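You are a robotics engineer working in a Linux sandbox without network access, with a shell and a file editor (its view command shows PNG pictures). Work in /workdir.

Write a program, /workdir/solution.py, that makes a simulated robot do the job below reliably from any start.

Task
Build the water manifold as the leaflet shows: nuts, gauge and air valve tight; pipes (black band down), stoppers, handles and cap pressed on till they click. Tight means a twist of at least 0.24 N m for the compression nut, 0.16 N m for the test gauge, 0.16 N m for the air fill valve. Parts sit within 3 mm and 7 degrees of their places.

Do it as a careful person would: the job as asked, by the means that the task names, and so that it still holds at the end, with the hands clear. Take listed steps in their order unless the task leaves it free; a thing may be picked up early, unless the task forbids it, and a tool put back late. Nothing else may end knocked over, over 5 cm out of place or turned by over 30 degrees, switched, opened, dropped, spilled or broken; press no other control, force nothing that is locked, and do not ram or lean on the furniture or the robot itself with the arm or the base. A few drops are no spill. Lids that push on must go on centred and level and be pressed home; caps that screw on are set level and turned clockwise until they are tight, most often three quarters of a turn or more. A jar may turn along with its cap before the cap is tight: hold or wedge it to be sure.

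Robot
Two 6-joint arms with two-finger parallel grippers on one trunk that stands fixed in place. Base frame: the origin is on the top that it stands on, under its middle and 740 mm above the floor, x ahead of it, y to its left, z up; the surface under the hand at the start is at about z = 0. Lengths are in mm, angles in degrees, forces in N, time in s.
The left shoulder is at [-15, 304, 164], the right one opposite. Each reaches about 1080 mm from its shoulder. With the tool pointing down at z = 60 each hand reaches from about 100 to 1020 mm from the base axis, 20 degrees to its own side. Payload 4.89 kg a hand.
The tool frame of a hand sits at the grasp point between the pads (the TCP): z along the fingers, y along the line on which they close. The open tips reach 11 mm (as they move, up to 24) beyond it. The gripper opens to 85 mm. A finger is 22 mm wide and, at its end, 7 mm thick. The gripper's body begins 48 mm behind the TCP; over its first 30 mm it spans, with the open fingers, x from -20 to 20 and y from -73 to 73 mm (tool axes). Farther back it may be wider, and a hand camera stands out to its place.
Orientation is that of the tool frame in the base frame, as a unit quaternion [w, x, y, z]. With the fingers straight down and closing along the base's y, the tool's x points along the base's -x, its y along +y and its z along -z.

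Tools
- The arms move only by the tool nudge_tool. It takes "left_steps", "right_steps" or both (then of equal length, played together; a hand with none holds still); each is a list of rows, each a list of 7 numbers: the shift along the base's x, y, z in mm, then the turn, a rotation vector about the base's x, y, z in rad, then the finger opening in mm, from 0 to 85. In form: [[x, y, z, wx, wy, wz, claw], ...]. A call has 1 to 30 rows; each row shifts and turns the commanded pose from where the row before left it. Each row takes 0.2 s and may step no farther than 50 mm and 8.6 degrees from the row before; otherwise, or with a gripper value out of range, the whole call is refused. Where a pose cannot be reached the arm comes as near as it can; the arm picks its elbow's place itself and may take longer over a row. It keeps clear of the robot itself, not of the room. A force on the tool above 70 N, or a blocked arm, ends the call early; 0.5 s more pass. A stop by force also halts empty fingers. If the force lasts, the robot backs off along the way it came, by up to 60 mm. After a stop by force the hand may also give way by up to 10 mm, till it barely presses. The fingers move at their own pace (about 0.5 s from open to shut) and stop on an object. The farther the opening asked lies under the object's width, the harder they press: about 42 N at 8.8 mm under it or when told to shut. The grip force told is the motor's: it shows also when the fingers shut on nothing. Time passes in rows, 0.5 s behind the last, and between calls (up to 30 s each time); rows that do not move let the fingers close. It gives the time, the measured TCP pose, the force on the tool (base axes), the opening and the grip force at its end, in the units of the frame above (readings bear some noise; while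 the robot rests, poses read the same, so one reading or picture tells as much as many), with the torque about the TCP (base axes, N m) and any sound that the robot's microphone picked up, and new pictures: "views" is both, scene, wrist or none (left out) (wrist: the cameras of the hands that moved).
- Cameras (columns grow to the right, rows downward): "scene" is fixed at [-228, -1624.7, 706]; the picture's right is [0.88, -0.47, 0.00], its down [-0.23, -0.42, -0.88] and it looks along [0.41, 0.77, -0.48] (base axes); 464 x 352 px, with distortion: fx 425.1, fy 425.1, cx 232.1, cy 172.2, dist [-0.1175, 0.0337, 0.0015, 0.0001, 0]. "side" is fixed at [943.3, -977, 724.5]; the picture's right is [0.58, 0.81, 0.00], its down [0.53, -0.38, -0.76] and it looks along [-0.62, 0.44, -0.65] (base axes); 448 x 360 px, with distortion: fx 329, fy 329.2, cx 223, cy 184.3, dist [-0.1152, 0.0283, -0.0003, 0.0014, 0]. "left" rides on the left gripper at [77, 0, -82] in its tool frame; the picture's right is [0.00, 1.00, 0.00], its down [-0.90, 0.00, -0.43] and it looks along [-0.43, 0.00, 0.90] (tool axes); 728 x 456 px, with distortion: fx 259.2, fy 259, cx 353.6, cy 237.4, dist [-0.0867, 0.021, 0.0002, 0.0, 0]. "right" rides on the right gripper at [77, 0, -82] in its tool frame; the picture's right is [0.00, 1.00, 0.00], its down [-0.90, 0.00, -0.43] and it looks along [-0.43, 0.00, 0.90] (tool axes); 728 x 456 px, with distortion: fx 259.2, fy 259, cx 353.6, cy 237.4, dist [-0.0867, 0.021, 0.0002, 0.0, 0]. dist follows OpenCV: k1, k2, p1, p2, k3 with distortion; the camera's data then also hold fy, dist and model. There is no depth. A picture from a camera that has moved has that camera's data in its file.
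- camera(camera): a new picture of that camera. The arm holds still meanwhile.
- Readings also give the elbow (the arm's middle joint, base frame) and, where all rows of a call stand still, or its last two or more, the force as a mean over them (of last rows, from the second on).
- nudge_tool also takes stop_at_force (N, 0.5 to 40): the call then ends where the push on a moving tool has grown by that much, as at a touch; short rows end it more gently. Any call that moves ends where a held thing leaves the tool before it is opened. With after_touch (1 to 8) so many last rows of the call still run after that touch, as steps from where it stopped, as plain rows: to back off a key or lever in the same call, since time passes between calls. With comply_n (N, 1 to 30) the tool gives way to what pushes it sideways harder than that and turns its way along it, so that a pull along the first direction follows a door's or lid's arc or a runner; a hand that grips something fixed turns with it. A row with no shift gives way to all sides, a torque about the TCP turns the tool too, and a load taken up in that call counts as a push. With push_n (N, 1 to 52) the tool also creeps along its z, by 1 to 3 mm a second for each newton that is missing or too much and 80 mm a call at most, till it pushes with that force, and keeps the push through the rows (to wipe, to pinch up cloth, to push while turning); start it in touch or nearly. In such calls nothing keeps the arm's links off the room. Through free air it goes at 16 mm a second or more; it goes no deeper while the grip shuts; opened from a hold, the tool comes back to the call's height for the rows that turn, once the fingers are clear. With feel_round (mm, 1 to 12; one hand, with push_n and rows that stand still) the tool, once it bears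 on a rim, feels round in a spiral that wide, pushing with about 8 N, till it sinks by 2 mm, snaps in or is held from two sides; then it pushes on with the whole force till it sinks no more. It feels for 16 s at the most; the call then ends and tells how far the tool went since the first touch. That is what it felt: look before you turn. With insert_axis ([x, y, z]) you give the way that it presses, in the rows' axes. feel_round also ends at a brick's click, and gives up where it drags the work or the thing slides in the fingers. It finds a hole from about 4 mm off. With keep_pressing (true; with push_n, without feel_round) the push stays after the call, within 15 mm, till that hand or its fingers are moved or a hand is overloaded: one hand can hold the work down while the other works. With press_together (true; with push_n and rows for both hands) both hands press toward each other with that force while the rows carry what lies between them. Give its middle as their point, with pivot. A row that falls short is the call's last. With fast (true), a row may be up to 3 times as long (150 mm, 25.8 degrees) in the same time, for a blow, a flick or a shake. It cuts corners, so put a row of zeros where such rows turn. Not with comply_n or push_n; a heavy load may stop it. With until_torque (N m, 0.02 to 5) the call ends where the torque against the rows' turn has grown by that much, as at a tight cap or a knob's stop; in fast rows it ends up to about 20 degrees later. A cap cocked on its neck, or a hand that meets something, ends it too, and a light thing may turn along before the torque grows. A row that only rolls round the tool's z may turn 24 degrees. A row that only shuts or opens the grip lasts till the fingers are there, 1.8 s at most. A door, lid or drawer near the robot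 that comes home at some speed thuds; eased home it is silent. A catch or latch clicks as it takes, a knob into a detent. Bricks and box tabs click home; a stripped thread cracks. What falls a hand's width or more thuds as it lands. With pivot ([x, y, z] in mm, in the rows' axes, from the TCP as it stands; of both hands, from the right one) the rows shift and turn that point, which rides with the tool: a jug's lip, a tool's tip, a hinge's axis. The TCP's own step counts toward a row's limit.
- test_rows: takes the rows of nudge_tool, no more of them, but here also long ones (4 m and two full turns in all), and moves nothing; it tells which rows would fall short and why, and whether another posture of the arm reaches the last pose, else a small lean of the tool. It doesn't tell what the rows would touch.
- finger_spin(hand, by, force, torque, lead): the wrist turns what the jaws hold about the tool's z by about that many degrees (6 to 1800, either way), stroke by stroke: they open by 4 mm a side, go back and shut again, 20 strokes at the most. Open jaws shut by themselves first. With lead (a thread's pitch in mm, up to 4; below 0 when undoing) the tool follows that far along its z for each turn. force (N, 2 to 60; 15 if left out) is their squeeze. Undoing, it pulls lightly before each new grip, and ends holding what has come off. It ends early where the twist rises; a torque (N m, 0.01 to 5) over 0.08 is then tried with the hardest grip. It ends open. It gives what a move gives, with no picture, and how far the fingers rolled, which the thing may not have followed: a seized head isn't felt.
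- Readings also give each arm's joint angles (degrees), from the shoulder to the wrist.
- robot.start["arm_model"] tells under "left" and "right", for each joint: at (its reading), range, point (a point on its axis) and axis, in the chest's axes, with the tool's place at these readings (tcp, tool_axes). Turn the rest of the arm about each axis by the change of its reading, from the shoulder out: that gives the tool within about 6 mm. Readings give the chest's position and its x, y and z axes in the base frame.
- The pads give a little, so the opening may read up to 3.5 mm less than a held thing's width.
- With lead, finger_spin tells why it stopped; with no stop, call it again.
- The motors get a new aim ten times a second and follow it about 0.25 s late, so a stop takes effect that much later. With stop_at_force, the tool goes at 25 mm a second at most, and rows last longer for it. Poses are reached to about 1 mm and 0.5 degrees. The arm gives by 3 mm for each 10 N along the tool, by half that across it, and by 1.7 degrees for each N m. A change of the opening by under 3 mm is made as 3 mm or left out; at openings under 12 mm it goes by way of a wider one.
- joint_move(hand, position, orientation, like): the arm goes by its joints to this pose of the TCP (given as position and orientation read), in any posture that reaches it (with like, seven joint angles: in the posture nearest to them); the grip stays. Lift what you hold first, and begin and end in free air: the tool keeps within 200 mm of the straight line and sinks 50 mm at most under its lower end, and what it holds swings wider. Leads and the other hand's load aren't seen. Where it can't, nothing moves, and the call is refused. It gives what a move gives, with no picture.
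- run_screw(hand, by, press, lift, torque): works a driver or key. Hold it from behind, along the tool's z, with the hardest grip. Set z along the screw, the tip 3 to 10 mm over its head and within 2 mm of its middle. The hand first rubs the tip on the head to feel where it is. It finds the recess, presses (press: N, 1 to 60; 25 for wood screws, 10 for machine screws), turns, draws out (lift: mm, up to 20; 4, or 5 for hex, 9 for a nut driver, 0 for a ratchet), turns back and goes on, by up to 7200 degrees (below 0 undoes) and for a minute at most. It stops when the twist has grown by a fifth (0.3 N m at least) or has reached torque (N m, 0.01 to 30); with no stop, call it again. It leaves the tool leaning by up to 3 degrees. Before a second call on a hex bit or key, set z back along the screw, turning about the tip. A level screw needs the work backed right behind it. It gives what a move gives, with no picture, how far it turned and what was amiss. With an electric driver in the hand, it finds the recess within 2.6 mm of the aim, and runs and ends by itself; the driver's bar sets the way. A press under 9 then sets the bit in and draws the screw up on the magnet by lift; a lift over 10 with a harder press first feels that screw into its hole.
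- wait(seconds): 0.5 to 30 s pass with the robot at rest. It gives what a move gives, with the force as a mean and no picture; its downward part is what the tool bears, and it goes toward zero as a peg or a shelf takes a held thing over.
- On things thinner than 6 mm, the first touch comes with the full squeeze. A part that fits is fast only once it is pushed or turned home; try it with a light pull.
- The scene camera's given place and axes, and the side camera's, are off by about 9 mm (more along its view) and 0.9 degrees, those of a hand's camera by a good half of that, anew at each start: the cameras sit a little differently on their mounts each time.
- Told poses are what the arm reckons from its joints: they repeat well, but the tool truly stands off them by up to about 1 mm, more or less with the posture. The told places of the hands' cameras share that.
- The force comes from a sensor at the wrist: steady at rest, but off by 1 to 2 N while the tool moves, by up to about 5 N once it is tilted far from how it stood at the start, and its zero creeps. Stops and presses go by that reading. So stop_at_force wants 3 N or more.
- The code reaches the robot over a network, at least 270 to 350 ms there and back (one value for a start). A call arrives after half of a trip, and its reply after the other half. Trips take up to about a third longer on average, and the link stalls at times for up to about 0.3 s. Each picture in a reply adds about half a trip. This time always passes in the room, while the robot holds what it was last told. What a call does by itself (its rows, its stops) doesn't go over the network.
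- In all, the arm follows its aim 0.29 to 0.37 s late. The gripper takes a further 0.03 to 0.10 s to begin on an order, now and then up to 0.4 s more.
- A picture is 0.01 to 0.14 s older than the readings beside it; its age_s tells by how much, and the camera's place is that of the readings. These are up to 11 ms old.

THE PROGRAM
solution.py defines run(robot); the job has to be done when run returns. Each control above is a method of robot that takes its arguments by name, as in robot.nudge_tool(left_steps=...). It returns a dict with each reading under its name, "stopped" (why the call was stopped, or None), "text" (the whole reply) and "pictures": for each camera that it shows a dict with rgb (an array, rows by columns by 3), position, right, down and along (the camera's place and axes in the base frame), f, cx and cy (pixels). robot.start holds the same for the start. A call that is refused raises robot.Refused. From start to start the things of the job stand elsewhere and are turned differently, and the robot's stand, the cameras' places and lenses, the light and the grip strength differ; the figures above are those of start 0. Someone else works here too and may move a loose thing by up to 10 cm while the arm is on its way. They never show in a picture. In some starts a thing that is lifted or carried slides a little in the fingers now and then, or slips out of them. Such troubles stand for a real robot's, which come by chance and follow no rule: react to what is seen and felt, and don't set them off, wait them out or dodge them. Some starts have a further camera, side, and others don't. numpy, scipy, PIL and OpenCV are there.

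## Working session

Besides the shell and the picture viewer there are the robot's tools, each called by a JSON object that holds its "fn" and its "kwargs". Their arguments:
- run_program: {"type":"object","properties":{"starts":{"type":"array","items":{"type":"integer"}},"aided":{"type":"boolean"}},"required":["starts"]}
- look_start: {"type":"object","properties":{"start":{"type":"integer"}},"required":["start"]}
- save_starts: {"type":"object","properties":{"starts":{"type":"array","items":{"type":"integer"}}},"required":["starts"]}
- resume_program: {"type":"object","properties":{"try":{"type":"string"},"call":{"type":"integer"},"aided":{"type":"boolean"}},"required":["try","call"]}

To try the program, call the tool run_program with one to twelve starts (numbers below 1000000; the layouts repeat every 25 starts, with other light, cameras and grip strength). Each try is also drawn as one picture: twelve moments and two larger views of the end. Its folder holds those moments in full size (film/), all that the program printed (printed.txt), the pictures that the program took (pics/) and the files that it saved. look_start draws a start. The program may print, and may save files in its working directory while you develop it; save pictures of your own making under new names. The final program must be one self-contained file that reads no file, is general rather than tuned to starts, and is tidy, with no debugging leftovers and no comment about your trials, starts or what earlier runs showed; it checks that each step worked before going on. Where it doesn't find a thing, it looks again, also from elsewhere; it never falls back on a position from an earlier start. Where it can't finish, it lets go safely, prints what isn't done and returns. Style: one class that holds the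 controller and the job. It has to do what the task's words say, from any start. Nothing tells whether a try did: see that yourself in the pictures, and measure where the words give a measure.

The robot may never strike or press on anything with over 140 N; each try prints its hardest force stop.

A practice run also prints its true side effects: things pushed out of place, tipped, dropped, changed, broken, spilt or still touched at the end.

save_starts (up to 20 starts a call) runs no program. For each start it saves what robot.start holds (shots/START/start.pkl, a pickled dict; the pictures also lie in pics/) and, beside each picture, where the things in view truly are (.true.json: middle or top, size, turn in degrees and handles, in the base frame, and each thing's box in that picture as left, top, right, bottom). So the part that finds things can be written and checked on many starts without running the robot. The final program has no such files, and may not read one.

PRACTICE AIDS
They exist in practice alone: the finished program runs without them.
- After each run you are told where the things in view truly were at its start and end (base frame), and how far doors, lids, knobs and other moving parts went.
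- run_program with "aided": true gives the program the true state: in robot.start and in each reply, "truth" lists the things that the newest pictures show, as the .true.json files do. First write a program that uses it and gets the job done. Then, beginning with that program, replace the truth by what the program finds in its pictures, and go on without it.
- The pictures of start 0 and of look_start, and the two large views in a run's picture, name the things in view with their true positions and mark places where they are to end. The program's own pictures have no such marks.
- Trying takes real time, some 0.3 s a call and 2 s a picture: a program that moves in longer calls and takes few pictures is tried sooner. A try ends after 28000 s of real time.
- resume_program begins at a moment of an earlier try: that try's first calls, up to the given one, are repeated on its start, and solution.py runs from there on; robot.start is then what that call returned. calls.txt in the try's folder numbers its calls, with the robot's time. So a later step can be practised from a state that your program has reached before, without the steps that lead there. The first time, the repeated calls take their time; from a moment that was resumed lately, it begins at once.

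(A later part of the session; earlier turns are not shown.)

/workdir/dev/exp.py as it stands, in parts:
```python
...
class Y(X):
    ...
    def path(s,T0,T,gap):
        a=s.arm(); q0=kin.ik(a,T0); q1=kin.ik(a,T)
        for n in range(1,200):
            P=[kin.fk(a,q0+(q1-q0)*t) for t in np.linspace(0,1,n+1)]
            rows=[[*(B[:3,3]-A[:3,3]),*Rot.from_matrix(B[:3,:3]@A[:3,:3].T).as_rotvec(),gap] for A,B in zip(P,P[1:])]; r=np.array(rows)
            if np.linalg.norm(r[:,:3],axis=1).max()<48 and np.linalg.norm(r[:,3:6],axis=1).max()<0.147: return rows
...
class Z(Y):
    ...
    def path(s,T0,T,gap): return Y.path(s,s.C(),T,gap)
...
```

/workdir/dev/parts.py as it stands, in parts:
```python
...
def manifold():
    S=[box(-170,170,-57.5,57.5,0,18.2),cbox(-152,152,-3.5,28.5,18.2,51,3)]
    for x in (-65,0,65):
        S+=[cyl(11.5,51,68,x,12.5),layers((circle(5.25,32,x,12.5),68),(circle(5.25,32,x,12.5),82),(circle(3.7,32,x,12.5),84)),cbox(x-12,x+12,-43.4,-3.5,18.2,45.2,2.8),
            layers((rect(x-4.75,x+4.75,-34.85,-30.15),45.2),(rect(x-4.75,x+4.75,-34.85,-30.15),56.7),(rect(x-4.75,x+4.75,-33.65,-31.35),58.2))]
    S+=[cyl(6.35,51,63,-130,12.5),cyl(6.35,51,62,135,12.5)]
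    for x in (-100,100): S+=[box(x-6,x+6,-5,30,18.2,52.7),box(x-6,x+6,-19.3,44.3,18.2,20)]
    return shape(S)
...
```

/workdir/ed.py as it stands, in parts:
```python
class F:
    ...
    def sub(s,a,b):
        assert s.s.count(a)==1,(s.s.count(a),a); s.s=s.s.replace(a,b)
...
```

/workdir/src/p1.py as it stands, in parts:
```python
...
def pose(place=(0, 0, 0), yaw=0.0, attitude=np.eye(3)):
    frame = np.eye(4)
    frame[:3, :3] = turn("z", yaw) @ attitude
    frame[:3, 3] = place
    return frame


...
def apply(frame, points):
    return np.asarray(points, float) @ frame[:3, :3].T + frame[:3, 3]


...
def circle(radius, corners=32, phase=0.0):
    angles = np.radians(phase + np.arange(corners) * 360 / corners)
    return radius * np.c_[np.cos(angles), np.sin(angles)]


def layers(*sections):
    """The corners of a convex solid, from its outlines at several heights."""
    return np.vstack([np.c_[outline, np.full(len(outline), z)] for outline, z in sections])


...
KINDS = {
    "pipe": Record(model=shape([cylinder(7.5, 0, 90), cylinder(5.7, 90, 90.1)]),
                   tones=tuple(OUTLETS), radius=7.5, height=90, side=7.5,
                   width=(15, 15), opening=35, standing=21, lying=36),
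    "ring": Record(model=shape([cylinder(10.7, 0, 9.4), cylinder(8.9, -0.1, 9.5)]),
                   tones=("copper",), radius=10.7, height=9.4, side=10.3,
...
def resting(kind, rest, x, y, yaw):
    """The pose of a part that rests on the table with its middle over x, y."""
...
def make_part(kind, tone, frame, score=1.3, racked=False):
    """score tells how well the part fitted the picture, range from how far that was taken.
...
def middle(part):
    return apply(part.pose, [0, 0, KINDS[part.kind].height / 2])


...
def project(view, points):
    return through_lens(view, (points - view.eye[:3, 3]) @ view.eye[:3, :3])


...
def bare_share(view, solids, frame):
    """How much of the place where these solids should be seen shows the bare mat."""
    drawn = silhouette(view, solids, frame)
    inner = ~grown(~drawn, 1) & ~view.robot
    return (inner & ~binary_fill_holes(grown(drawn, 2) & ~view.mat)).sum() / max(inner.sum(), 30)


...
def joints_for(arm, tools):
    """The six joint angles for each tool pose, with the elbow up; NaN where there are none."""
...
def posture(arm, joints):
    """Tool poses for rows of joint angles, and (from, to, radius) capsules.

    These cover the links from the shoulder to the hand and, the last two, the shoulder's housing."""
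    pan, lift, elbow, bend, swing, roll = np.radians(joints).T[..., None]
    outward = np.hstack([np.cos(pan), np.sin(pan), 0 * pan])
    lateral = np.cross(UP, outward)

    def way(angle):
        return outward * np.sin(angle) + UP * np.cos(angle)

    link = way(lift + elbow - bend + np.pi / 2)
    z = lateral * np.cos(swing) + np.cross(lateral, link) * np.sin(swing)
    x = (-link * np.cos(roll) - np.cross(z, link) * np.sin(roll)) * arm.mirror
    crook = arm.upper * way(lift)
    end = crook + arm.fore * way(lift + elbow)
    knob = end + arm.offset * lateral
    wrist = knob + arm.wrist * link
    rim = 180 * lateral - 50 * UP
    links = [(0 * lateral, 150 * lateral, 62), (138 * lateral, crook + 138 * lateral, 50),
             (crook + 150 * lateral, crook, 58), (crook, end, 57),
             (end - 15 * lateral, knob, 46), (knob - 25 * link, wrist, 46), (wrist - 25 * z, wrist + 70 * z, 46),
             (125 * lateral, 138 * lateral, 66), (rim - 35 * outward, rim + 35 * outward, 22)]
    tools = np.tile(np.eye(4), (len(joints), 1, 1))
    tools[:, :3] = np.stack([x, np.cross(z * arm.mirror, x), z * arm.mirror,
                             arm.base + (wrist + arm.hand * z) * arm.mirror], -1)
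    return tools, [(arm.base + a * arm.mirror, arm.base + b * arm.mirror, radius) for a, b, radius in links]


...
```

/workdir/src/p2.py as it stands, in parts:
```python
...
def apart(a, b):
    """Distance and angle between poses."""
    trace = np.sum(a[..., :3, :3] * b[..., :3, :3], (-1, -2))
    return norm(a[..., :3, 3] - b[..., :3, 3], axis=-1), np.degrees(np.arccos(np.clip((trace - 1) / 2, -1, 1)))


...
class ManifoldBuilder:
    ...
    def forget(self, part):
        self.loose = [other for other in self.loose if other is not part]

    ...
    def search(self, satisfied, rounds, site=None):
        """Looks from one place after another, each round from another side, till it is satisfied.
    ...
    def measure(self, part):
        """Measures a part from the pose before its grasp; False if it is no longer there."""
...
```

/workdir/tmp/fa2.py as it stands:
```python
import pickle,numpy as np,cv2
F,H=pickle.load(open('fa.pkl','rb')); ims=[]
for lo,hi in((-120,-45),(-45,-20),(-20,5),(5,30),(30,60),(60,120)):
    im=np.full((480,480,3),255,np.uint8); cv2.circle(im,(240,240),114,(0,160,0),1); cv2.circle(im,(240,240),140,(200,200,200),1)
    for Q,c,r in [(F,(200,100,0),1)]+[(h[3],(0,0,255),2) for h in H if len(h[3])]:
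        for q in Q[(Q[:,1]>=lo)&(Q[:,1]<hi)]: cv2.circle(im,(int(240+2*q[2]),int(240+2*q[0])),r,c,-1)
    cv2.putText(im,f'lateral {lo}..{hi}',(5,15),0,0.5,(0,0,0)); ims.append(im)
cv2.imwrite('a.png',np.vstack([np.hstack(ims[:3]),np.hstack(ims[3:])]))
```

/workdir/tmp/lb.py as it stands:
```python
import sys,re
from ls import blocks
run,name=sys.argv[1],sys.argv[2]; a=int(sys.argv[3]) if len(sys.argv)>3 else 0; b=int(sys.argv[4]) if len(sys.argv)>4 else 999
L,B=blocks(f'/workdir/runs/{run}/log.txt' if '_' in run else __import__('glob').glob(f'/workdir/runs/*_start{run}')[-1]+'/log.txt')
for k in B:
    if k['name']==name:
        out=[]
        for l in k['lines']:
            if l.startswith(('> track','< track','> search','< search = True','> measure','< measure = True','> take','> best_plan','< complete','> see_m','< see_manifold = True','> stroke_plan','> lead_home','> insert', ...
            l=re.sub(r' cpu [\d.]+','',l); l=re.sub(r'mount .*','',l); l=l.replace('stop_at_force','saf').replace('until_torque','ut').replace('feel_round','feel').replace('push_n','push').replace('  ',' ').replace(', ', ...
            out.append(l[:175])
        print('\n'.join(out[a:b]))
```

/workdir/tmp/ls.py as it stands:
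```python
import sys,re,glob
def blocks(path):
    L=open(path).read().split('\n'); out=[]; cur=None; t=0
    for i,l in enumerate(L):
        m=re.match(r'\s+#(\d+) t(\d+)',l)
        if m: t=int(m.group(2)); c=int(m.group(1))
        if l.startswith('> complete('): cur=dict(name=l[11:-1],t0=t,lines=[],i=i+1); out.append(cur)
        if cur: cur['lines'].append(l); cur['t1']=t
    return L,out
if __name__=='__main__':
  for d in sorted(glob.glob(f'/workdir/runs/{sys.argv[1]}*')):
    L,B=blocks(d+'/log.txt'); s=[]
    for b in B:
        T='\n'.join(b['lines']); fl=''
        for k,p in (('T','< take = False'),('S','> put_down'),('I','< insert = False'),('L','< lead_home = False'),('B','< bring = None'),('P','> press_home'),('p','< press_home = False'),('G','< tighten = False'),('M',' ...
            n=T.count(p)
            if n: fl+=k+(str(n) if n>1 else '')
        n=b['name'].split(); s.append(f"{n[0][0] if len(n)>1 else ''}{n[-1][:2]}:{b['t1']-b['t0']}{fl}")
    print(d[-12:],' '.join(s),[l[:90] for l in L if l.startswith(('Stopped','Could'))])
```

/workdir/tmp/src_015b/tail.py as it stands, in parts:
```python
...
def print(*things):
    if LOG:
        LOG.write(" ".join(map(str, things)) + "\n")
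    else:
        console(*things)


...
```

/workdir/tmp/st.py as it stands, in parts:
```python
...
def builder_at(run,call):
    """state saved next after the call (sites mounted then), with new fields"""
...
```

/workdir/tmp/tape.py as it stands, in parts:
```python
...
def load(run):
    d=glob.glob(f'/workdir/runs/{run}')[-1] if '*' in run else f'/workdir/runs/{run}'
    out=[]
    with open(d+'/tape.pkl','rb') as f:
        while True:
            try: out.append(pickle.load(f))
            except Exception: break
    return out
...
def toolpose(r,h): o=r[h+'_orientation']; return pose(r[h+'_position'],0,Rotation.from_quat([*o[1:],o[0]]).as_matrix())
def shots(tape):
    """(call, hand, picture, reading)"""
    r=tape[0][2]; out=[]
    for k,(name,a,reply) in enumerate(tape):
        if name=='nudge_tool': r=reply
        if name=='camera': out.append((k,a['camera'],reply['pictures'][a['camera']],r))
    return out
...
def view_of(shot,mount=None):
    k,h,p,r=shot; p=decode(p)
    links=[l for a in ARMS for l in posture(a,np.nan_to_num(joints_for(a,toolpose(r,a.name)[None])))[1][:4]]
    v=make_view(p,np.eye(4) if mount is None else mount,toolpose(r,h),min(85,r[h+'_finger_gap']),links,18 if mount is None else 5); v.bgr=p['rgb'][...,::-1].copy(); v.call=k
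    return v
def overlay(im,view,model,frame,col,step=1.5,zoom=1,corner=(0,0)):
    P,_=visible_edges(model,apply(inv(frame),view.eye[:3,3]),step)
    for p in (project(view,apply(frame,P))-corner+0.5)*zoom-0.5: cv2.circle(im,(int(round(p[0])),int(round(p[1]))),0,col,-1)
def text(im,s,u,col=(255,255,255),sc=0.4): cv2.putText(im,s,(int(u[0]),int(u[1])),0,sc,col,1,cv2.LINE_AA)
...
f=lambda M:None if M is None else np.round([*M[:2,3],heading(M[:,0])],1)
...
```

View /workdir/tmp/a.png

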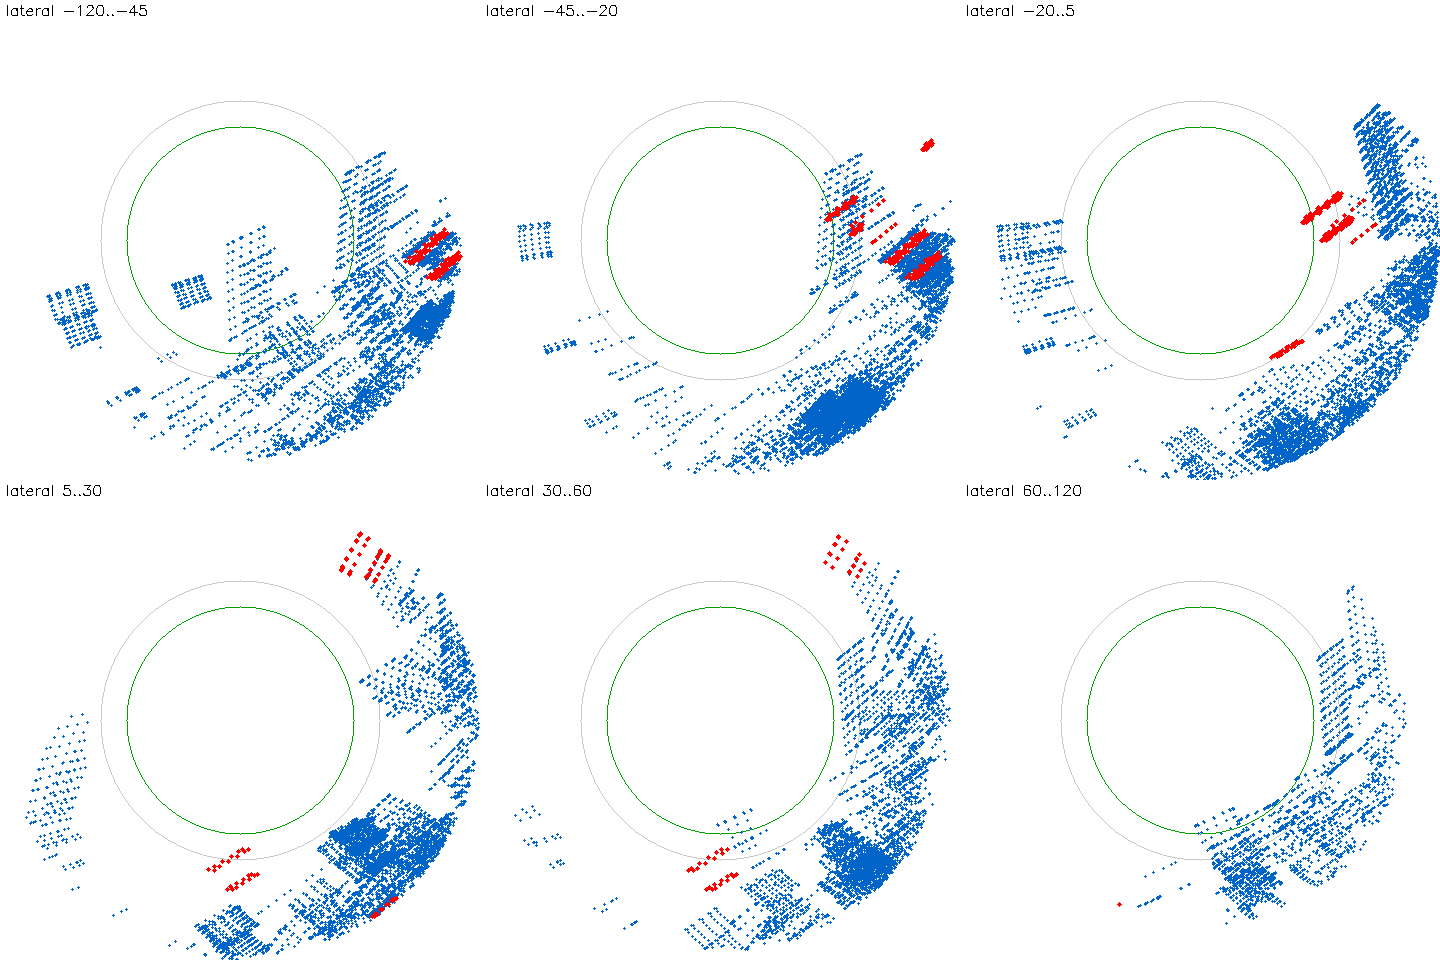

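```bash
cd /workdir/tmp; cat > ua.py <<'E'
from st import *
free=[];hits=[]
for d in sorted(glob.glob('/workdir/runs/01[0-9]_*')):
    run=os.path.basename(d)
    if not os.path.exists(d+'/tape.pkl') or not glob.glob(d+'/state_*.pkl'): continue
    try: T=load(run); b0=builder_at(run,10**6)
    except Exception as e: print(run,e); continue
    ks=sorted(int(re.search(r'state_(\d+)',p).group(1)) for p in glob.glob(f'{d}/state_*.pkl')); last=T[0][2]; cur=None
    for k,(n,a,r) in enumerate(T):
        if n!='nudge_tool': continue
        kk=[x for x in ks if x<=k]
        if not kk: last=r; continue
        if cur!=kk[-1]:
            cur=kk[-1]; b=builder_at(run,k); P=[]
            for s in b.sites:
                if s.part and s.kind in('pipe','stopper'):
                    for z in (0,15,30,45)[:1+3*(s.kind=='pipe')]: P.append(apply(b.manifold@s.part.pose,layers((circle(KINDS[s.kind].radius,12),KINDS[s.kind].height-z))))
            P=np.vstack(P) if P else None
        h='right' if 'right_steps' in a else 'left'; arm=[x for x in b.arms if x.name==h][0]
        lean=[l for l in r['text'].split('\n') if 'leant' in l]
        if P is not None:
            t=toolpose(last,h); tools=[t]
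            if not r['stopped'] and 'pivot' not in a:
                for row in a[h+'_steps']:
                    t=pose(t[:3,3]+row[:3],0,Rotation.from_rotvec(row[3:6]).as_matrix()@t[:3,:3]); tools.append(t)
            tools=np.array(tools[1:]+[toolpose(r,h)]); J=joints_for(arm,tools); ok=~np.isnan(J).any(1)
            if ok.any():
                L=posture(arm,J[ok])[1]; A,B,_=L[1]; al=(A-B)/norm(B-A,axis=1,keepdims=True); lat=L[0][1]-L[0][0]; lat/=norm(lat,axis=1,keepdims=True); no=np.cross(lat,al)*arm.mirror[1]
                D=P[None]-A[:,None]; Q=np.stack([(D*x[:,None]).sum(-1) for x in (al,lat,no)],-1).reshape(-1,3); Q=Q[norm(Q,axis=1)<110]
                if any('upper' in l for l in lean): hits.append((run,k,lean,Q)); print(run,k,lean,len(a[h+'_steps']),Q[np.argsort(norm(Q,axis=1))[:1]].round(),f(b.manifold))
                elif not lean: free.append(Q)
        last=r
F=np.vstack(free); pickle.dump((F,hits),open('ua.pkl','wb')); print(len(F))
for e in (0,10,20,30,40):
    dist=lambda Q: norm(Q-np.c_[np.minimum(Q[:,0],e),0*Q[:,1:]],axis=1)
    print(e,'free',np.sort(dist(F))[[0,5,20,100]].round(),'hits',[round(dist(h[3]).min()) for h in hits if len(h[3])])
F,H=pickle.load(open('fa.pkl','rb'))
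for e in (10,15,20,25,30):
    dist=lambda Q: norm(Q-np.c_[np.minimum(Q[:,0],e),0*Q[:,1:]],axis=1)
    print('fore',e,'free',np.sort(dist(F))[[0,5,20,100]].round(),'hits',[round(dist(h[3]).min()) for h in H[-8:] if len(h[3])])
E
OMP_NUM_THREADS=1 python3 ua.py; sed -i 's/fa.pkl/ua.pkl/' fa2.py; python3 fa2.py
```

```text
013_start228 464 ['the right upper arm leant on something, up to 43 N'] 27 [] [ 219.8 -152.9  -92.2]
013_start228 465 ['the right upper arm leant on something, up to 60 N'] 20 [] [ 219.8 -152.9  -92.2]
013_start228 466 ['the right upper arm leant on something, up to 67 N'] 20 [] [ 219.8 -152.9  -92.2]
013_start230 80 ['the right upper arm leant on something, up to 13 N'] 16 [[ 6. 75.  2.]] [ 182.  -185.9 -171.7]
013_start230 87 ['the right upper arm leant on something, up to 6 N'] 12 [[ 5. 75.  5.]] [ 182.  -185.9 -171.7]
013_start230 93 ['the right upper arm leant on something, up to 8 N'] 15 [[ 6. 78.  1.]] [ 183.7 -183.9 -172. ]
013_start230 99 ['the right upper arm leant on something, up to 7 N'] 13 [[ 7. 77. -5.]] [ 183.7 -183.9 -172. ]
013_start230 106 ['the right upper arm leant on something, up to 5 N'] 9 [[ 8. 78. -1.]] [ 183.8 -183.4 -172. ]
013_start230 112 ['the right upper arm leant on something, up to 8 N'] 9 [[ 2. 78.  7.]] [ 183.8 -183.4 -172. ]
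013_start230 116 ['the right upper arm leant on something, up to 9 N'] 25 [[11. 78. -5.]] [ 183.8 -183.4 -172. ]
013_start232 148 ['the right upper arm leant on something, up to 6 N'] 11 [[10. 72. -5.]] [ 193.2 -196.9 -176.2]
013_start232 161 ['the right upper arm leant on something, up to 6 N'] 12 [[ 9. 72. -3.]] [ 193.4 -196.9 -176.1]
013_start232 167 ['the right upper arm leant on something, up to 4 N'] 12 [[ 6. 72.  1.]] [ 193.4 -196.9 -176.1]
013_start232 291 ['the right upper arm leant on something, up to 5 N'] 20 [[-7. 69. -1.]] [ 192.3 -197.1 -176. ]
013_start232 315 ['the right upper arm leant on something, up to 8 N'] 30 [[-7. 69.  2.]] [ 192.3 -197.1 -176. ]
013_start232 411 ['the right upper arm leant on something, up to 37 N'] 29 [] [ 190.7 -196.6 -175.8]
013_start232 412 ['the right upper arm leant on something, up to 53 N'] 23 [] [ 190.7 -196.6 -175.8]
013_start232 413 ['the right upper arm leant on something, up to 78 N'] 23 [] [ 190.7 -196.6 -175.8]
014_start258 417 ['the right upper arm leant on something, up to 9 N'] 15 [[-7. 79. -1.]] [ 196.4 -186.9 -174.9]
014_start258 419 ['the right upper arm leant on something, up to 9 N'] 1 [[-9. 78.  7.]] [ 196.4 -186.9 -174.9]
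014_start258 420 ['the right upper arm leant on something, up to 5 N'] 11 [[-9. 78.  7.]] [ 196.4 -186.9 -174.9]
014_start258 423 ['the right upper arm leant on something, up to 8 N'] 10 [[ -3.  78. -16.]] [ 196.4 -186.9 -174.9]
014_start258 483 ['the right upper arm leant on something, up to 5 N'] 30 [[-7. 78. -9.]] [ 196.4 -186.9 -174.9]
014_start258 528 ['the right upper arm leant on something, up to 5 N'] 13 [[-6. 78.  7.]] [ 195.2 -186.6 -174.7]
014_start258 626 ['the right upper arm leant on something, up to 9 N'] 22 [[-7. 79. -1.]] [ 196.2 -186.7 -174.9]
014_start258 643 ['the right upper arm leant on something, up to 6 N'] 22 [[-4. 79. -8.]] [ 196.2 -186.7 -174.9]
014_start258 685 ['the right upper arm leant on something, up to 15 N'] 15 [[-9. 79.  2.]] [ 198.2 -187.2 -175.2]
014_start258 692 ['the right upper arm leant on something, up to 8 N'] 22 [[-7. 79. -2.]] [ 198.2 -187.2 -175.2]
014_start258 700 ['the right upper arm leant on something, up to 8 N'] 6 [[  3.  79. -15.]] [ 198.2 -187.2 -175.2]
014_start258 702 ['the right upper arm leant on something, up to 5 N'] 6 [[-3. 79. -7.]] [ 198.2 -187.2 -175.2]
014_start258 746 ['the right upper arm leant on something, up to 12 N'] 30 [[-3. 79. -7.]] [ 198.2 -187.2 -175.2]
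015_start307 72 ['the right upper arm leant on something, up to 17 N'] 12 [[ 4. 71.  5.]] [ 192.4 -198.9 -176.8]
015_start307 92 ['the right upper arm leant on something, up to 6 N'] 30 [[ 5. 78.  3.]] [ 198.2 -194.  -177.2]
015_start307 403 ['the right upper arm leant on something, up to 10 N'] 21 [[-13.  75.  11.]] [ 198.3 -193.5 -177.6]
015_start307 409 ['the right upper arm leant on something, up to 8 N'] 17 [[-10.  75.   8.]] [ 198.3 -193.5 -177.6]
015_start307 431 ['the right upper arm leant on something, up to 10 N'] 30 [[-7. 79. -1.]] [ 202.4 -191.8 -177.6]
015_start307 439 ['the right upper arm leant on something, up to 6 N'] 26 [[-8. 79.  6.]] [ 202.4 -191.8 -177.6]
116080
0 free [69. 70. 71. 74.] hits [75, 75, 78, 78, 78, 78, 79, 73, 73, 72, 69, 69, 79, 79, 79, 80, 79, 78, 79, 79, 79, 79, 80, 80, 79, 71, 78, 76, 76, 79, 79]
10 free [69. 69. 71. 73.] hits [75, 75, 78, 78, 78, 78, 78, 72, 72, 72, 69, 69, 79, 79, 79, 80, 79, 78, 79, 79, 79, 79, 80, 80, 79, 71, 78, 76, 76, 79, 79]
20 free [69. 69. 71. 73.] hits [75, 75, 78, 77, 78, 78, 78, 72, 72, 72, 69, 69, 79, 79, 79, 80, 79, 78, 79, 79, 79, 79, 80, 80, 79, 71, 77, 76, 76, 79, 79]
30 free [69. 69. 70. 72.] hits [75, 75, 78, 77, 78, 77, 78, 72, 72, 72, 69, 69, 79, 79, 79, 80, 79, 78, 79, 79, 79, 79, 80, 80, 79, 70, 77, 76, 76, 79, 79]
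40 free [67. 68. 70. 72.] hits [74, 75, 77, 77, 77, 77, 76, 71, 71, 71, 69, 69, 79, 79, 79, 80, 79, 78, 79, 79, 79, 79, 80, 80, 79, 69, 76, 76, 76, 79, 79]
fore 10 free [60. 61. 63. 67.] hits [96, 55, 55, 58, 60, 111, 61, 111]
fore 15 free [59. 60. 62. 65.] hits [96, 55, 55, 58, 55, 107, 56, 107]
fore 20 free [57. 58. 59. 63.] hits [96, 55, 55, 58, 51, 104, 51, 103]
fore 25 free [54. 54. 56. 60.] hits [96, 55, 55, 58, 46, 100, 47, 99]
fore 30 free [50. 50. 53. 57.] hits [96, 55, 55, 58, 42, 96, 43, 96]
```

View /workdir/tmp/a.png

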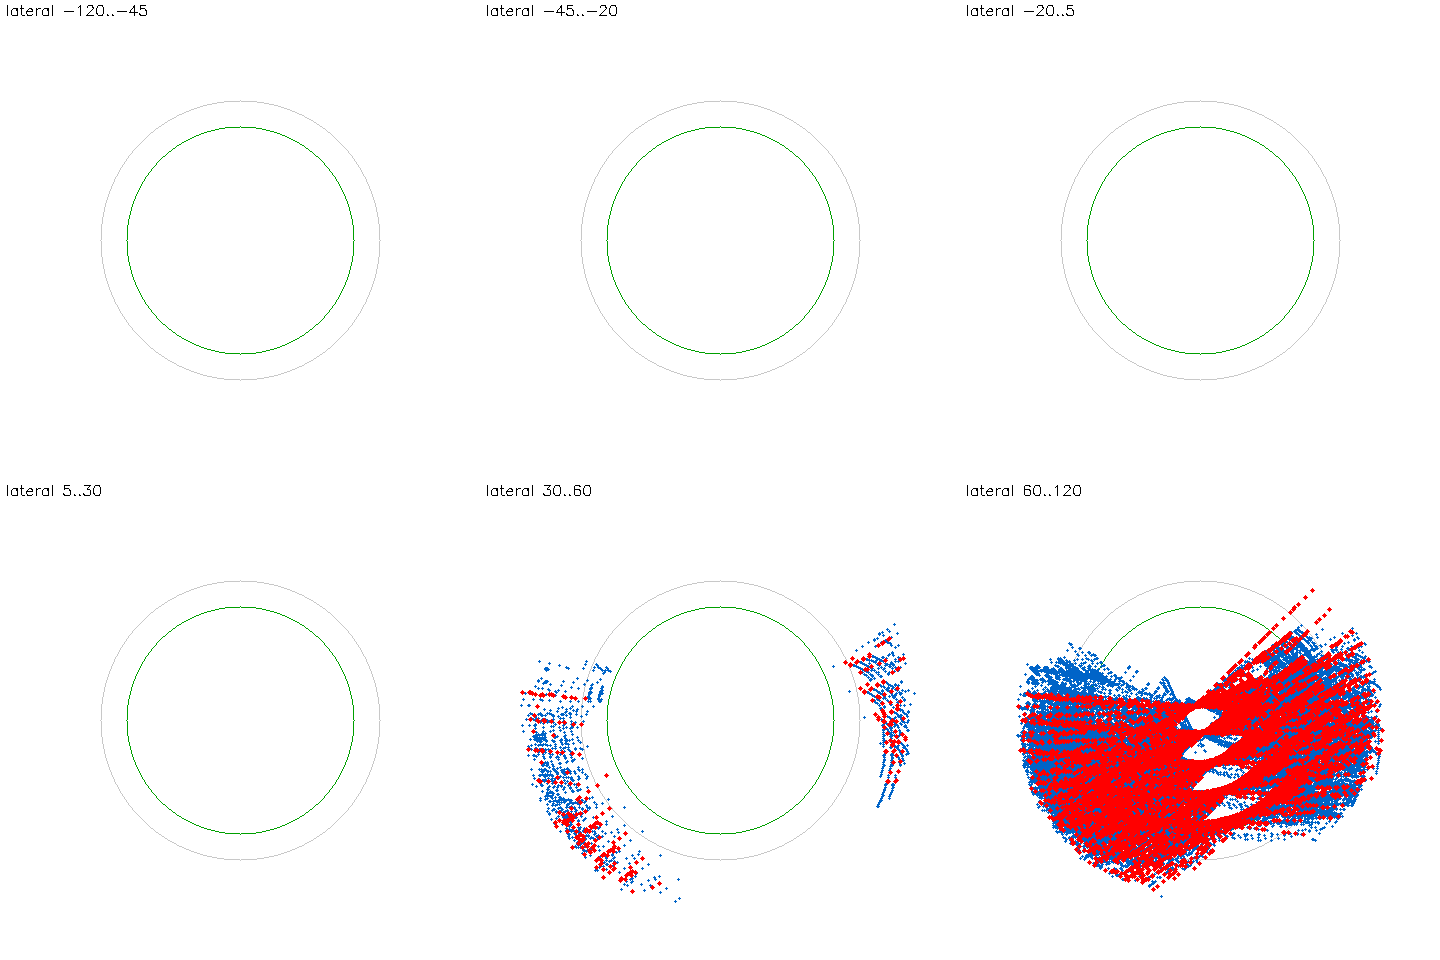

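```bash
cd /workdir; cat > /tmp/e.py <<'E'
from ed import F
with F('p1.py') as f:
    f.sub("(crook + 150 * lateral, crook, 58), (crook, end, 57),","(crook + 150 * lateral, crook, 58), (crook, end + 20 * way(lift + elbow), 57),")
E
python3 /tmp/e.py; ./mk.sh full; cd tmp; (OMP_NUM_THREADS=1 python3 dry.py 0 1 2 3 4 5 6 7 8 9 10 11 12 > dA.out 2>&1 &); python3 lb.py 315 "white pipe" | grep -v "^  #.*picture" | cut -c1-150 | head -70
```

```text
built full
< best_plan = plan right direct=True cost=2.8 w=(15 15) white pipe standing [323.7 63.9] dir 0 r300 s1.30 tool [323.6 63.8 54.0] y30 t2
  #22 t62 r 17r g35 [326.8 65.9 143.9] y30 t2 34.7 F [0.0 -0.1 0.4] Tz -0.01
< measure = False
 measured white pipe standing [323.6 64.5] dir 0 r300 s1.30
< take = False
  #24 t66 r 5r g85 [353.3 65.0 254.8] y0 t0 85.1 F [-0.1 0.0 0.1] Tz -0.01
> examine(white pipe [339. 62. 12.])
  #26 t69 r 3r g85 [356.4 62.6 137.7] y0 t-15 85.1 F [-0.3 -0.5 0.3] Tz 0.01
  #28 t75 r 16r g85 [330.6 77.5 136.5] y-240 t-15 85.1 F [-0.7 0.1 0.8] Tz -0.03
  #30 t83 r 30r g85 [331.1 49.1 136.6] y-112 t-14 85.1 F [0.5 0.5 -0.3] Tz -0.04
  #31 t84 r 1r g85 [331.2 48.3 137.1] y-120 t-15 85.1 F [0.6 0.2 -0.2] Tz -0.05
< examine = True
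 examined white pipe standing [323.9 64.3] dir 168 r100 s0.84 EX STRAY z52.8 up1.00
> clearing_plan(white pipe standing [323.9 64.3] dir 168 r100 s0.84 EX STRAY z52.8 up1.00)
< clearing_plan = plan right direct=False cost=1.5 w=(5 np.float64(18.782890816040123)) white pipe standing [323.9 64.3] dir 168 r100 s0.84 EX STRAY z
  #33 t90 r 4r g23 [322.7 63.0 171.2] y-120 t2 22.7 F [0.1 -0.5 -0.3] Tz -0.01
 measured white pipe standing [323.9 64.3] dir 168 r100 s0.84 EX STRAY z52.8 up1.00
  #35 t92 r 1r g23 [322.1 61.0 161.0] y-120 t2 22.7 F [-0.4 0.0 0.7] Tz 0.0
  #36 t94 r 1r g23 [322.6 62.7 160.9] y-120 t2 22.7 F [-0.4 -0.1 0.2] Tz 0.0
  #37 t98 r 17r g23 saf=8 [324.0 64.0 80.3] y-120 t2 22.7 F [-0.1 -0.2 0.1] Tz 0.0
  #38 t100 r 1r g0 [324.1 64.0 80.3] y-120 t2 14.8 F [0.0 -0.3 0.6] Tz 0.0
  #39 t101 r 2r g0 [323.9 64.0 105.7] y-120 t2 14.8 F [-0.3 0.1 0.1] Tz -0.02
> put_down([390.4 -50.2 0.1 y168.4])
  #40 t103 r 3r g0 [390.4 -50.6 117.4] y-120 t1 14.8 F [-0.4 0.2 -0.5] Tz 0.0
  #41 t104 r 1r g0 [390.6 -50.5 82.6] y-120 t1 14.8 F [-0.1 0.2 0.1] Tz 0.01
  #42 t107 r 6r g0 saf=3.5 [390.5 -50.5 72.5] y-120 t1 14.8 F [-0.6 -0.4 2.7] Tz -0.02
  #43 t109 r 3r g23 [390.5 -50.8 150.6] y-120 t1 23.5 F [-0.2 0.2 -0.5] Tz -0.01
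> examine(white pipe [390. -50. 45.])
  #44 t114 r 16r g85 [407.8 -50.6 169.5] y-0 t-15 84.8 F [-0.5 -0.6 -0.7] Tz 0.02
  #46 t119 r 16r g85 [382.2 -35.3 170.3] y-240 t-15 84.8 F [-0.7 0.2 0.8] Tz -0.02
  #48 t127 r 30r g85 [382.1 -64.2 169.6] y-113 t-14 84.8 F [0.5 1.0 -0.4] Tz -0.04
  #49 t128 r 1r g85 [382.2 -65.4 170.0] y-120 t-15 84.8 F [0.4 0.8 -0.2] Tz -0.05
< examine = True
 examined white pipe standing [390.7 -50. ] dir 121 r100 s0.95 EX STRAY z44.7 up1.00
> clearing_plan(white pipe standing [390.7 -50. ] dir 121 r100 s0.95 EX STRAY z44.7 up1.00)
< clearing_plan = plan right direct=False cost=0.9 w=(5 np.float64(19.390934075839766)) white pipe standing [390.7 -50. ] dir 121 r100 s0.95 EX STRAY 
  #51 t134 r 6r g23 [391.1 -53.5 141.4] y-90 t2 22.7 F [-0.3 0.1 0.4] Tz -0.01
 measured white pipe standing [390.7 -50. ] dir 121 r100 s0.95 EX STRAY z44.7 up1.00
  #53 t136 r 1r g23 [391.4 -53.4 131.0] y-90 t2 22.7 F [-0.1 0.4 0.0] Tz 0.0
  #54 t137 r 1r g23 [390.7 -52.7 131.0] y-90 t2 22.7 F [-0.1 0.3 0.5] Tz 0.0
  #55 t142 r 17r g23 saf=8 [391.3 -49.3 50.8] y-90 t2 22.7 F [-0.2 0.0 0.2] Tz 0.0
  #56 t143 r 1r g0 [390.7 -48.7 50.7] y-90 t2 15.7 F [0.3 -0.2 0.6] Tz 0.01
  #57 t145 r 2r g0 [390.4 -48.7 75.8] y-90 t2 15.7 F [-0.1 0.1 -0.4] Tz -0.02
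> put_down([390.5 -50.1 0.1 y110.9])
  #58 t146 r 2r g0 [390.1 -47.4 96.3] y-100 t1 15.7 F [-0.2 -0.2 -0.6] Tz -0.03
  #59 t148 r 1r g0 [390.1 -48.9 61.2] y-100 t1 15.7 F [-0.1 0.1 0.3] Tz -0.01
  #60 t150 r 6r g0 saf=3.5 [390.2 -48.7 50.8] y-100 t1 15.7 F [-0.3 -0.4 3.0] Tz 0.02
  #61 t152 r 3r g23 [390.5 -48.5 128.6] y-100 t1 23.5 F [-0.3 0.2 -0.4] Tz -0.01
> examine(white pipe [390. -50. 45.])
  #62 t156 r 14r g85 [407.5 -50.4 169.7] y-0 t-15 85.1 F [-0.4 -1.0 -1.1] Tz 0.03
  #64 t162 r 16r g85 [381.4 -35.0 170.2] y-240 t-15 85.1 F [-0.6 0.0 0.4] Tz -0.02
  #66 t169 r 30r g85 [381.6 -64.2 169.6] y-113 t-14 85.1 F [0.6 0.7 -0.5] Tz -0.04
  #67 t171 r 1r g85 [381.9 -64.9 169.6] y-120 t-15 85.1 F [0.6 0.4 -0.3] Tz -0.05
< examine = True
 examined white pipe standing [390.4 -50.7] dir 43 r100 s0.98 EX
< best_plan = plan right direct=True cost=2.2 w=(15 15) white pipe standing [390.4 -50.7] dir 43 r100 s0.98 EX tool [390.4 -50.6 46.0] y-90 t2
  #69 t176 r 6r g35 [390.7 -53.8 136.1] y-90 t2 35.3 F [-0.2 -0.1 0.2] Tz -0.01
 measured white pipe standing [390.6 -50.2] dir 40 r100 s0.98 EX
  #71 t178 r 1r g35 [391.4 -53.4 126.4] y-90 t2 35.3 F [-0.4 0.3 0.2] Tz 0.0
  #72 t180 r 1r g35 [390.0 -53.1 126.4] y-90 t2 35.3 F [0.0 0.1 0.2] Tz 0.01
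  #73 t184 r 17r g35 saf=8 [389.7 -49.3 45.6] y-90 t2 35.3 F [0.1 0.2 0.3] Tz 0.0
  #74 t186 r 1r g0 [389.9 -49.2 45.8] y-90 t2 15.1 F [0.3 0.2 0.8] Tz 0.0
  #75 t187 r 2r g0 [391.4 -50.5 71.0] y-90 t2 15.1 F [-0.4 0.0 -0.1] Tz -0.02
  #76 t190 r 7r g0 [182.0 -194.8 174.7] y-53 t2 15.1 F [0.0 0.0 0.1] Tz -0.01
 manifold [180.9 -207.9 0.0 y-7.9] 
  #78 t192 r 1r g0 [181.7 -195.0 139.9] y-53 t2 15.1 F [0.0 0.2 0.1] Tz -0.01
< bring = [181.8 -194.9 129.8 y127.1]
  #79 t194 r 15r g0 saf=4 [182.1 -194.6 127.5] y-53 t2 15.1 F [-0.3 1.1 0.9] Tz 0.0 STOP stopped in row 9 (right hand): the force on the tool changed 
  #80 t201 r 1r g0 push=8 feel=3 [180.7 -193.5 115.1] y-53 t1 15.1 F [0.6 0.2 1.6] Tz -0.02 STOP stopped in row 1 (right hand): it sank and bears agai
  #81 t204 r 7r g0 saf=36 [181.0 -193.8 113.6] y-53 t1 15.1 F [0.6 -1.0 1.7] Tz 0.01 HEARD snap STOP stopped in row 7 (right hand): the force on the t
```

```bash
cd /workdir/tmp; (OMP_NUM_THREADS=1 python3 dry.py 13 14 15 16 17 18 19 20 21 22 23 24 > dB.out 2>&1 &); python3 lb.py 313 "white handle" | grep -v "^  #.*picture" | cut -c1-160 | grep -v "^  #" | head -40; for x in "303 white handle" "324 gauge" "324 valve" "317 blue handle" "313 blue stopper" "308 valve"; do set -- $x; r=$1; shift; echo "== $x"; python3 lb.py $r "$*" | grep -B7 "< take = False" | grep -v "picture" | cut -c1-170; done
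```

```text
< best_plan = plan right direct=False cost=10.6 w=(42 42) white handle lying [ 378.9 -101. ] dir -69 r228 s1.01 tool [380.4 -104.9 24.9] y-69 t2 rest [579.8 -36
 measured white handle lying [ 378.4 -102.1] dir -70 r188 s1.03
> put_down([579.8 -363.4 7.0 y-150.0])
> examine(white handle [ 532. -269.  10.])
< examine = True
 examined white handle inverted [ 531.4 -269.2] dir -26 r100 s0.94 EX
< best_plan = plan right direct=False cost=10.3 w=(42 42) white handle inverted [ 531.4 -269.2] dir -26 r100 s0.94 EX tool [531.4 -269.3 24.9] y64 t2 rest [540.
 measured white handle inverted [ 531.3 -269.7] dir -27 r100 s0.94 EX
> put_down([540.0 -270.0 19.3 y130.0])
< best_plan = plan right direct=False cost=10.3 w=(42 42) white handle inverted [ 540. -270.] dir 130 r300 s1.30 tool [533.6 -275.4 25.7] y-140 t45 rest [368.3 
 measured white handle inverted [ 539.4 -270.5] dir 131 r191 s1.07
> put_down([368.3 114.5 7.0 y-170.1])
< best_plan = plan right direct=True cost=10.8 w=(42 42) white handle lying [370. 105.] dir -80 r300 s1.30 tool [372.8 89.1 23.9] y-80 t55
 measured white handle lying [366.1 103.7] dir -78 r196 s0.96
< bring = None
< insert = False
> examine(white handle [415. -71.  7.])
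< examine = True
 examined white handle lying [414.4 -71.4] dir -94 r100 s0.84 EX
< best_plan = plan right direct=True cost=11.6 w=(42 42) white handle lying [414.4 -71.4] dir -94 r100 s0.84 EX tool [413.4 -87.5 23.9] y-94 t55
 measured white handle lying [414.3 -70.9] dir -92 r100 s0.84 EX
 manifold [231.0 -33.0 0.0 y-83.7] 
< bring = [181.4 -38.4 84.5 y-173.7]
< lead_home = True
< insert = True
Done: white handle.
== 303 white handle
  #398 t980 r 7r g55 [370.2 -324.6 58.7] y-58 t55 54.7 F [-1.0 0.1 -0.9] Tz -0.08
 measured white handle lying [ 335.2 -268.6] dir -56 r186 s0.99
  #400 t983 r 1r g55 [367.5 -316.2 53.2] y-56 t55 54.7 F [-0.8 -0.5 -0.4] Tz -0.13
  #401 t986 r 11r g55 saf=8 [344.3 -281.4 24.4] y-56 t55 54.7 F [-1.3 0.6 -0.8] Tz -0.1
  #402 t988 r 1r g0 [344.5 -281.6 24.5] y-56 t55 42.0 F [-1.2 0.5 -0.7] Tz -0.1
  #403 t989 r 2r g0 [344.3 -281.8 49.5] y-56 t55 36.4 F [-1.0 -0.2 -1.0] Tz -0.12
< take = False
== 324 gauge
 measured white gauge standing [ 316.6 -277.9] dir 2 r218 s1.25
  #533 t1322 r 1r g68 [318.2 -276.9 126.6] y30 t2 68.0 F [0.4 0.0 1.2] Tz 0.0
  #534 t1323 r 1r g68 [319.2 -276.2 126.9] y30 t2 68.0 F [0.1 -0.2 1.0] Tz 0.01
  #535 t1327 r 17r g68 saf=8 [318.1 -277.8 47.1] y30 t2 68.0 F [0.2 0.2 0.9] Tz 0.0
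  #536 t1328 r 1r g0 [318.1 -277.8 47.1] y30 t2 0.0 F [0.1 0.1 0.9] Tz 0.0
  #537 t1331 r 3r g68 [318.7 -276.7 136.5] y30 t2 68.0 F [0.4 0.1 0.7] Tz -0.03
< take = False
== 324 valve
  #473 t1138 r 6r g0 saf=3.5 [135.8 84.3 28.9] y-60 t35 26.9 F [0.7 -0.1 0.4] Tz 0.02
  #474 t1139 r 2r g40 [136.0 84.4 75.5] y-60 t35 40.5 F [1.3 0.1 0.8] Tz 0.06
< best_plan = plan right direct=True cost=9.1 w=(23.2 27) brass valve lying [130. 95.] dir 120 r300 s1.30 tool [128.6 97.5 26.8] y-60 t-45
  #475 t1144 r 14r g40 [107.6 135.3 69.5] y-60 t-45 40.5 F [-1.3 -0.3 0.3] Tz 0.11
< measure = False
 measured brass valve lying [130. 95.] dir 120 r300 s1.30
< take = False
== 317 blue handle
  #511 t1342 l 12r g85 [278.0 -116.9 226.1] y-89 t10 85.2 F [-0.1 0.8 -0.2] Tz 0.03
< calibrate = 4 items
 manifold [277.8 -89.7 0.0 y-90.0] 
  #513 t1349 l 15r g48 [177.2 92.9 68.8] y-30 t45 48.4 F [-0.3 -0.4 -0.3] Tz 0.01
 measured blue handle lying [129.6 117. ] dir -35 r183 s1.22
< take = False
== 313 blue stopper
< best_plan = plan right direct=False cost=8.7 w=(20 21.5) black stopper lying [405.5 85.7] dir -148 r320 s1.08 tool [399.7 82.0 26.7] y-148 t2 rest [526.5 -270.0 10.1 y9
  #360 t927 r 19r g34 [398.1 81.0 86.0] y-148 t1 34.0 F [-0.3 0.3 0.2] Tz 0.02
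 measured black stopper lying [408.1 86.1] dir -147 r183 s1.09
< take = False
== 308 valve
  #517 t1306 r 6r g0 saf=3.5 [188.6 -31.3 33.8] y-60 t3 26.8 F [1.0 -0.1 1.1] Tz 0.05 STOP stopped in row 6 (right hand): the force on the tool changed by as much as was 
  #518 t1307 r 2r g40 [188.1 -30.5 74.1] y-60 t3 40.4 F [0.4 -0.5 0.3] Tz 0.03
< best_plan = plan right direct=True cost=8.9 w=(23.2 27) brass valve lying [185. -25.] dir 120 r300 s1.30 tool [185.6 -26.0 28.1] y-60 t-35
  #519 t1310 r 5r g40 [168.2 4.1 77.2] y-60 t-35 40.4 F [-1.3 -4.0 1.2] Tz 0.27
< measure = False
 measured brass valve lying [185. -25.] dir 120 r300 s1.30
< take = False
```

```bash
cd /workdir/tmp; cat > ms.py <<'E'
from st import *
import copy
C=Counter(); ims=[]
orig=mb.fit_on_table; Q=[]
def spy(views,model,frame,spread,*a):
    r=orig(views,model,frame,spread,*a)
    if spread==(3,3,6): Q.append((round(r[1],2),round(bare_share(views[0],model.solids,r[0]),2)))
    return r
mb.fit_on_table=spy; QS={}
for d in sorted(glob.glob(f'/workdir/runs/{sys.argv[1]}_*')):
    run=os.path.basename(d); S={s[0]:s for s in shots(load(run))}; L=open(d+'/log.txt').read().split('\n'); seen=set()
    for i,l in enumerate(L):
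        m=re.match(r'> measure\((\w+) (\w+) (\w+) \[\s*([-\d.]+)\s+([-\d.]+)\s*\] dir (-?\d+)',l)
        if not m or 'STRAY' in l: continue
        tone,kind,rest,x,y,dr=m.groups(); x,y,dr=float(x),float(y),float(dr)
        c=int(re.match(r'\s+#(\d+)',L[i+1]).group(1)); old=[k for k in L[i:i+8] if k.startswith('< measure')][0].split()[3]
        key=(kind,round(x/5),round(y/5),old,'EX' in l)
        if key in seen: continue
        seen.add(key)
        b=builder_at(run,c); s=S[c]; arm=[a for a in b.arms if a.name==s[1]][0]
        if not arm.calibrated: arm=[a for a in builder_at(run,c+200).arms if a.name==s[1]][0]
        v=view_of(s,arm.mount); b.picture=lambda:v
        near=[p for p in b.loose if norm(middle(p)[:2]-[x,y])<15]
        if near and near[0].racked and kind=='pipe': part=near[0]
        else:
            for p in near: b.forget(p)
            part=make_part(kind,tone,resting(kind,rest,x,y,dr+90*(rest=='lying'))); part.sure=True; part.examined=' EX' in l; b.loose.append(part)
        before=part.pose.copy(); Q.clear(); ok=b.measure(part)
        C[(old,ok,bool(Q))]+=1
        if Q: QS.setdefault(kind+' '+tone,[]).append(Q[0])
        if not ok or old=='False' or not part.sure:
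            print(run[-3:],c,l[10:75],'old',old,'new',ok,part.sure,Q,np.round(apart(before,part.pose),1),flush=True)
            if not ok or not part.sure:
                x0,y0=np.clip(project(v,np.array([x,y,10.])).astype(int)-100,0,[528,256]); im=v.bgr.copy(); overlay(im,v,KINDS[kind].model,before,(255,255,0)); im=im[y0:y0+200,x0:x0+200].copy(); text(im,f'{run[-3:]} {c}',(2,12)); ims.append(im)
print(C)
for k,q in QS.items(): q=np.array(q); print(k,len(q),'q',np.percentile(q[:,0],[0,10,50]).round(2),'bare',np.percentile(q[:,1],[50,90,100]).round(2))
if ims: ims+=[ims[0]*0]*(-len(ims)%6); cv2.imwrite('a.png',np.vstack([np.hstack(ims[i:i+6]) for i in range(0,len(ims),6)]))
E
OMP_NUM_THREADS=1 python3 ms.py '01[45]'
```

```text
253 22 white pipe standing [303.7  64.2] dir 0 r300 s1.30) old False new True True [(np.float32(0.37), np.float64(0.0))] [1.3 6.3]
256 1046 white gauge standing [ 202.3 -232.9] dir 2 r346 s1.25) old True new True False [] [ 46.5 109.4]
262 954 blue handle standing [380. -80.] dir 30 r300 s1.30) old False new False True [] [0. 0.]
262 1312 white gauge standing [  98.5 -223. ] dir 1 r191 s0.98) old False new True False [] [ 44.2 180. ]
263 235 brass nut standing [ 184.9 -291.4] dir 130 r100 s1.16 EX) old False new False True [] [0. 0.]
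270 353 red handle lying [125.1 -86.2] dir 69 r100 s0.99 EX) old False new True True [(np.float32(0.36), np.float64(0.0))] [0.9 0.8]
271 88 copper ring standing [ 325.9 -131.9] dir 0 r207 s1.37) old False new False True [] [0. 0.]
274 808 blue handle lying [ 431.  -211.6] dir -21 r100 s1.09 EX) old False new False True [] [0. 0.]
304 380 black stopper lying [ 440. -630.] dir 60 r300 s1.30) old False new True True [] [0.9 0.4]
304 391 black stopper lying [ 439.2 -629.9] dir 60 r100 s0.91 EX) old False new True True [(np.float32(0.8), np.float64(0.04))] [0.4 1.1]
307 461 blue handle lying [ 454.3 -166.2] dir -58 r398 s1.21) old False new True True [] [0.1 0.5]
307 472 blue handle lying [ 454.6 -166.5] dir -56 r100 s0.92 EX) old False new True True [(np.float32(0.28), np.float64(0.0))] [0.4 0.3]
308 520 brass valve lying [185. -25.] dir 120 r300 s1.30) old False new False True [(np.float32(0.19), np.float64(0.41))] [0. 0.]
315 23 white pipe standing [323.7  63.9] dir 0 r300 s1.30) old False new True True [(np.float32(0.38), np.float64(0.0))] [0.8 7.1]
321 361 black stopper lying [140. 130.] dir -40 r300 s1.30) old False new True True [] [2.7 0.7]
321 371 black stopper lying [137.3 129.3] dir -41 r100 s1.02 EX) old False new True True [(np.float32(0.78), np.float64(0.03))] [0.7 0.4]
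321 491 black stopper lying [137.5 129.3] dir -41 r100 s1.02 EX) old False new True True [(np.float32(0.77), np.float64(0.02))] [0.4 0.5]
324 476 brass valve lying [130.  95.] dir 120 r300 s1.30) old False new True True [(np.float32(0.46), np.float64(0.01))] [2.3 1.1]
Counter({('True', True, False): 419, ('True', True, True): 168, ('False', True, True): 8, ('False', False, False): 4, ('False', True, False): 4, ('False', False, True): 1})
pipe white 28 q [0.37 0.44 0.56] bare [0.   0.01 0.06]
pipe red 27 q [0.56 0.76 0.86] bare [0. 0. 0.]
pipe blue 29 q [0.67 0.74 0.85] bare [0. 0. 0.]
stopper black 27 q [0.42 0.56 0.76] bare [0.01 0.04 0.06]
handle blue 9 q [0.28 0.4  0.48] bare [0. 0. 0.]
nut brass 13 q [0.55 0.59 0.82] bare [0. 0. 0.]
handle white 9 q [0.4  0.46 0.5 ] bare [0.03 0.09 0.23]
cap brass 5 q [0.76 0.76 0.83] bare [0. 0. 0.]
ring copper 6 q [0.42 0.46 0.74] bare [0. 0. 0.]
valve brass 9 q [0.19 0.38 0.5 ] bare [0.   0.09 0.41]
handle red 7 q [0.36 0.4  0.56] bare [0. 0. 0.]
gauge white 8 q [0.6  0.6  0.77] bare [0.06 0.12 0.2 ]
```

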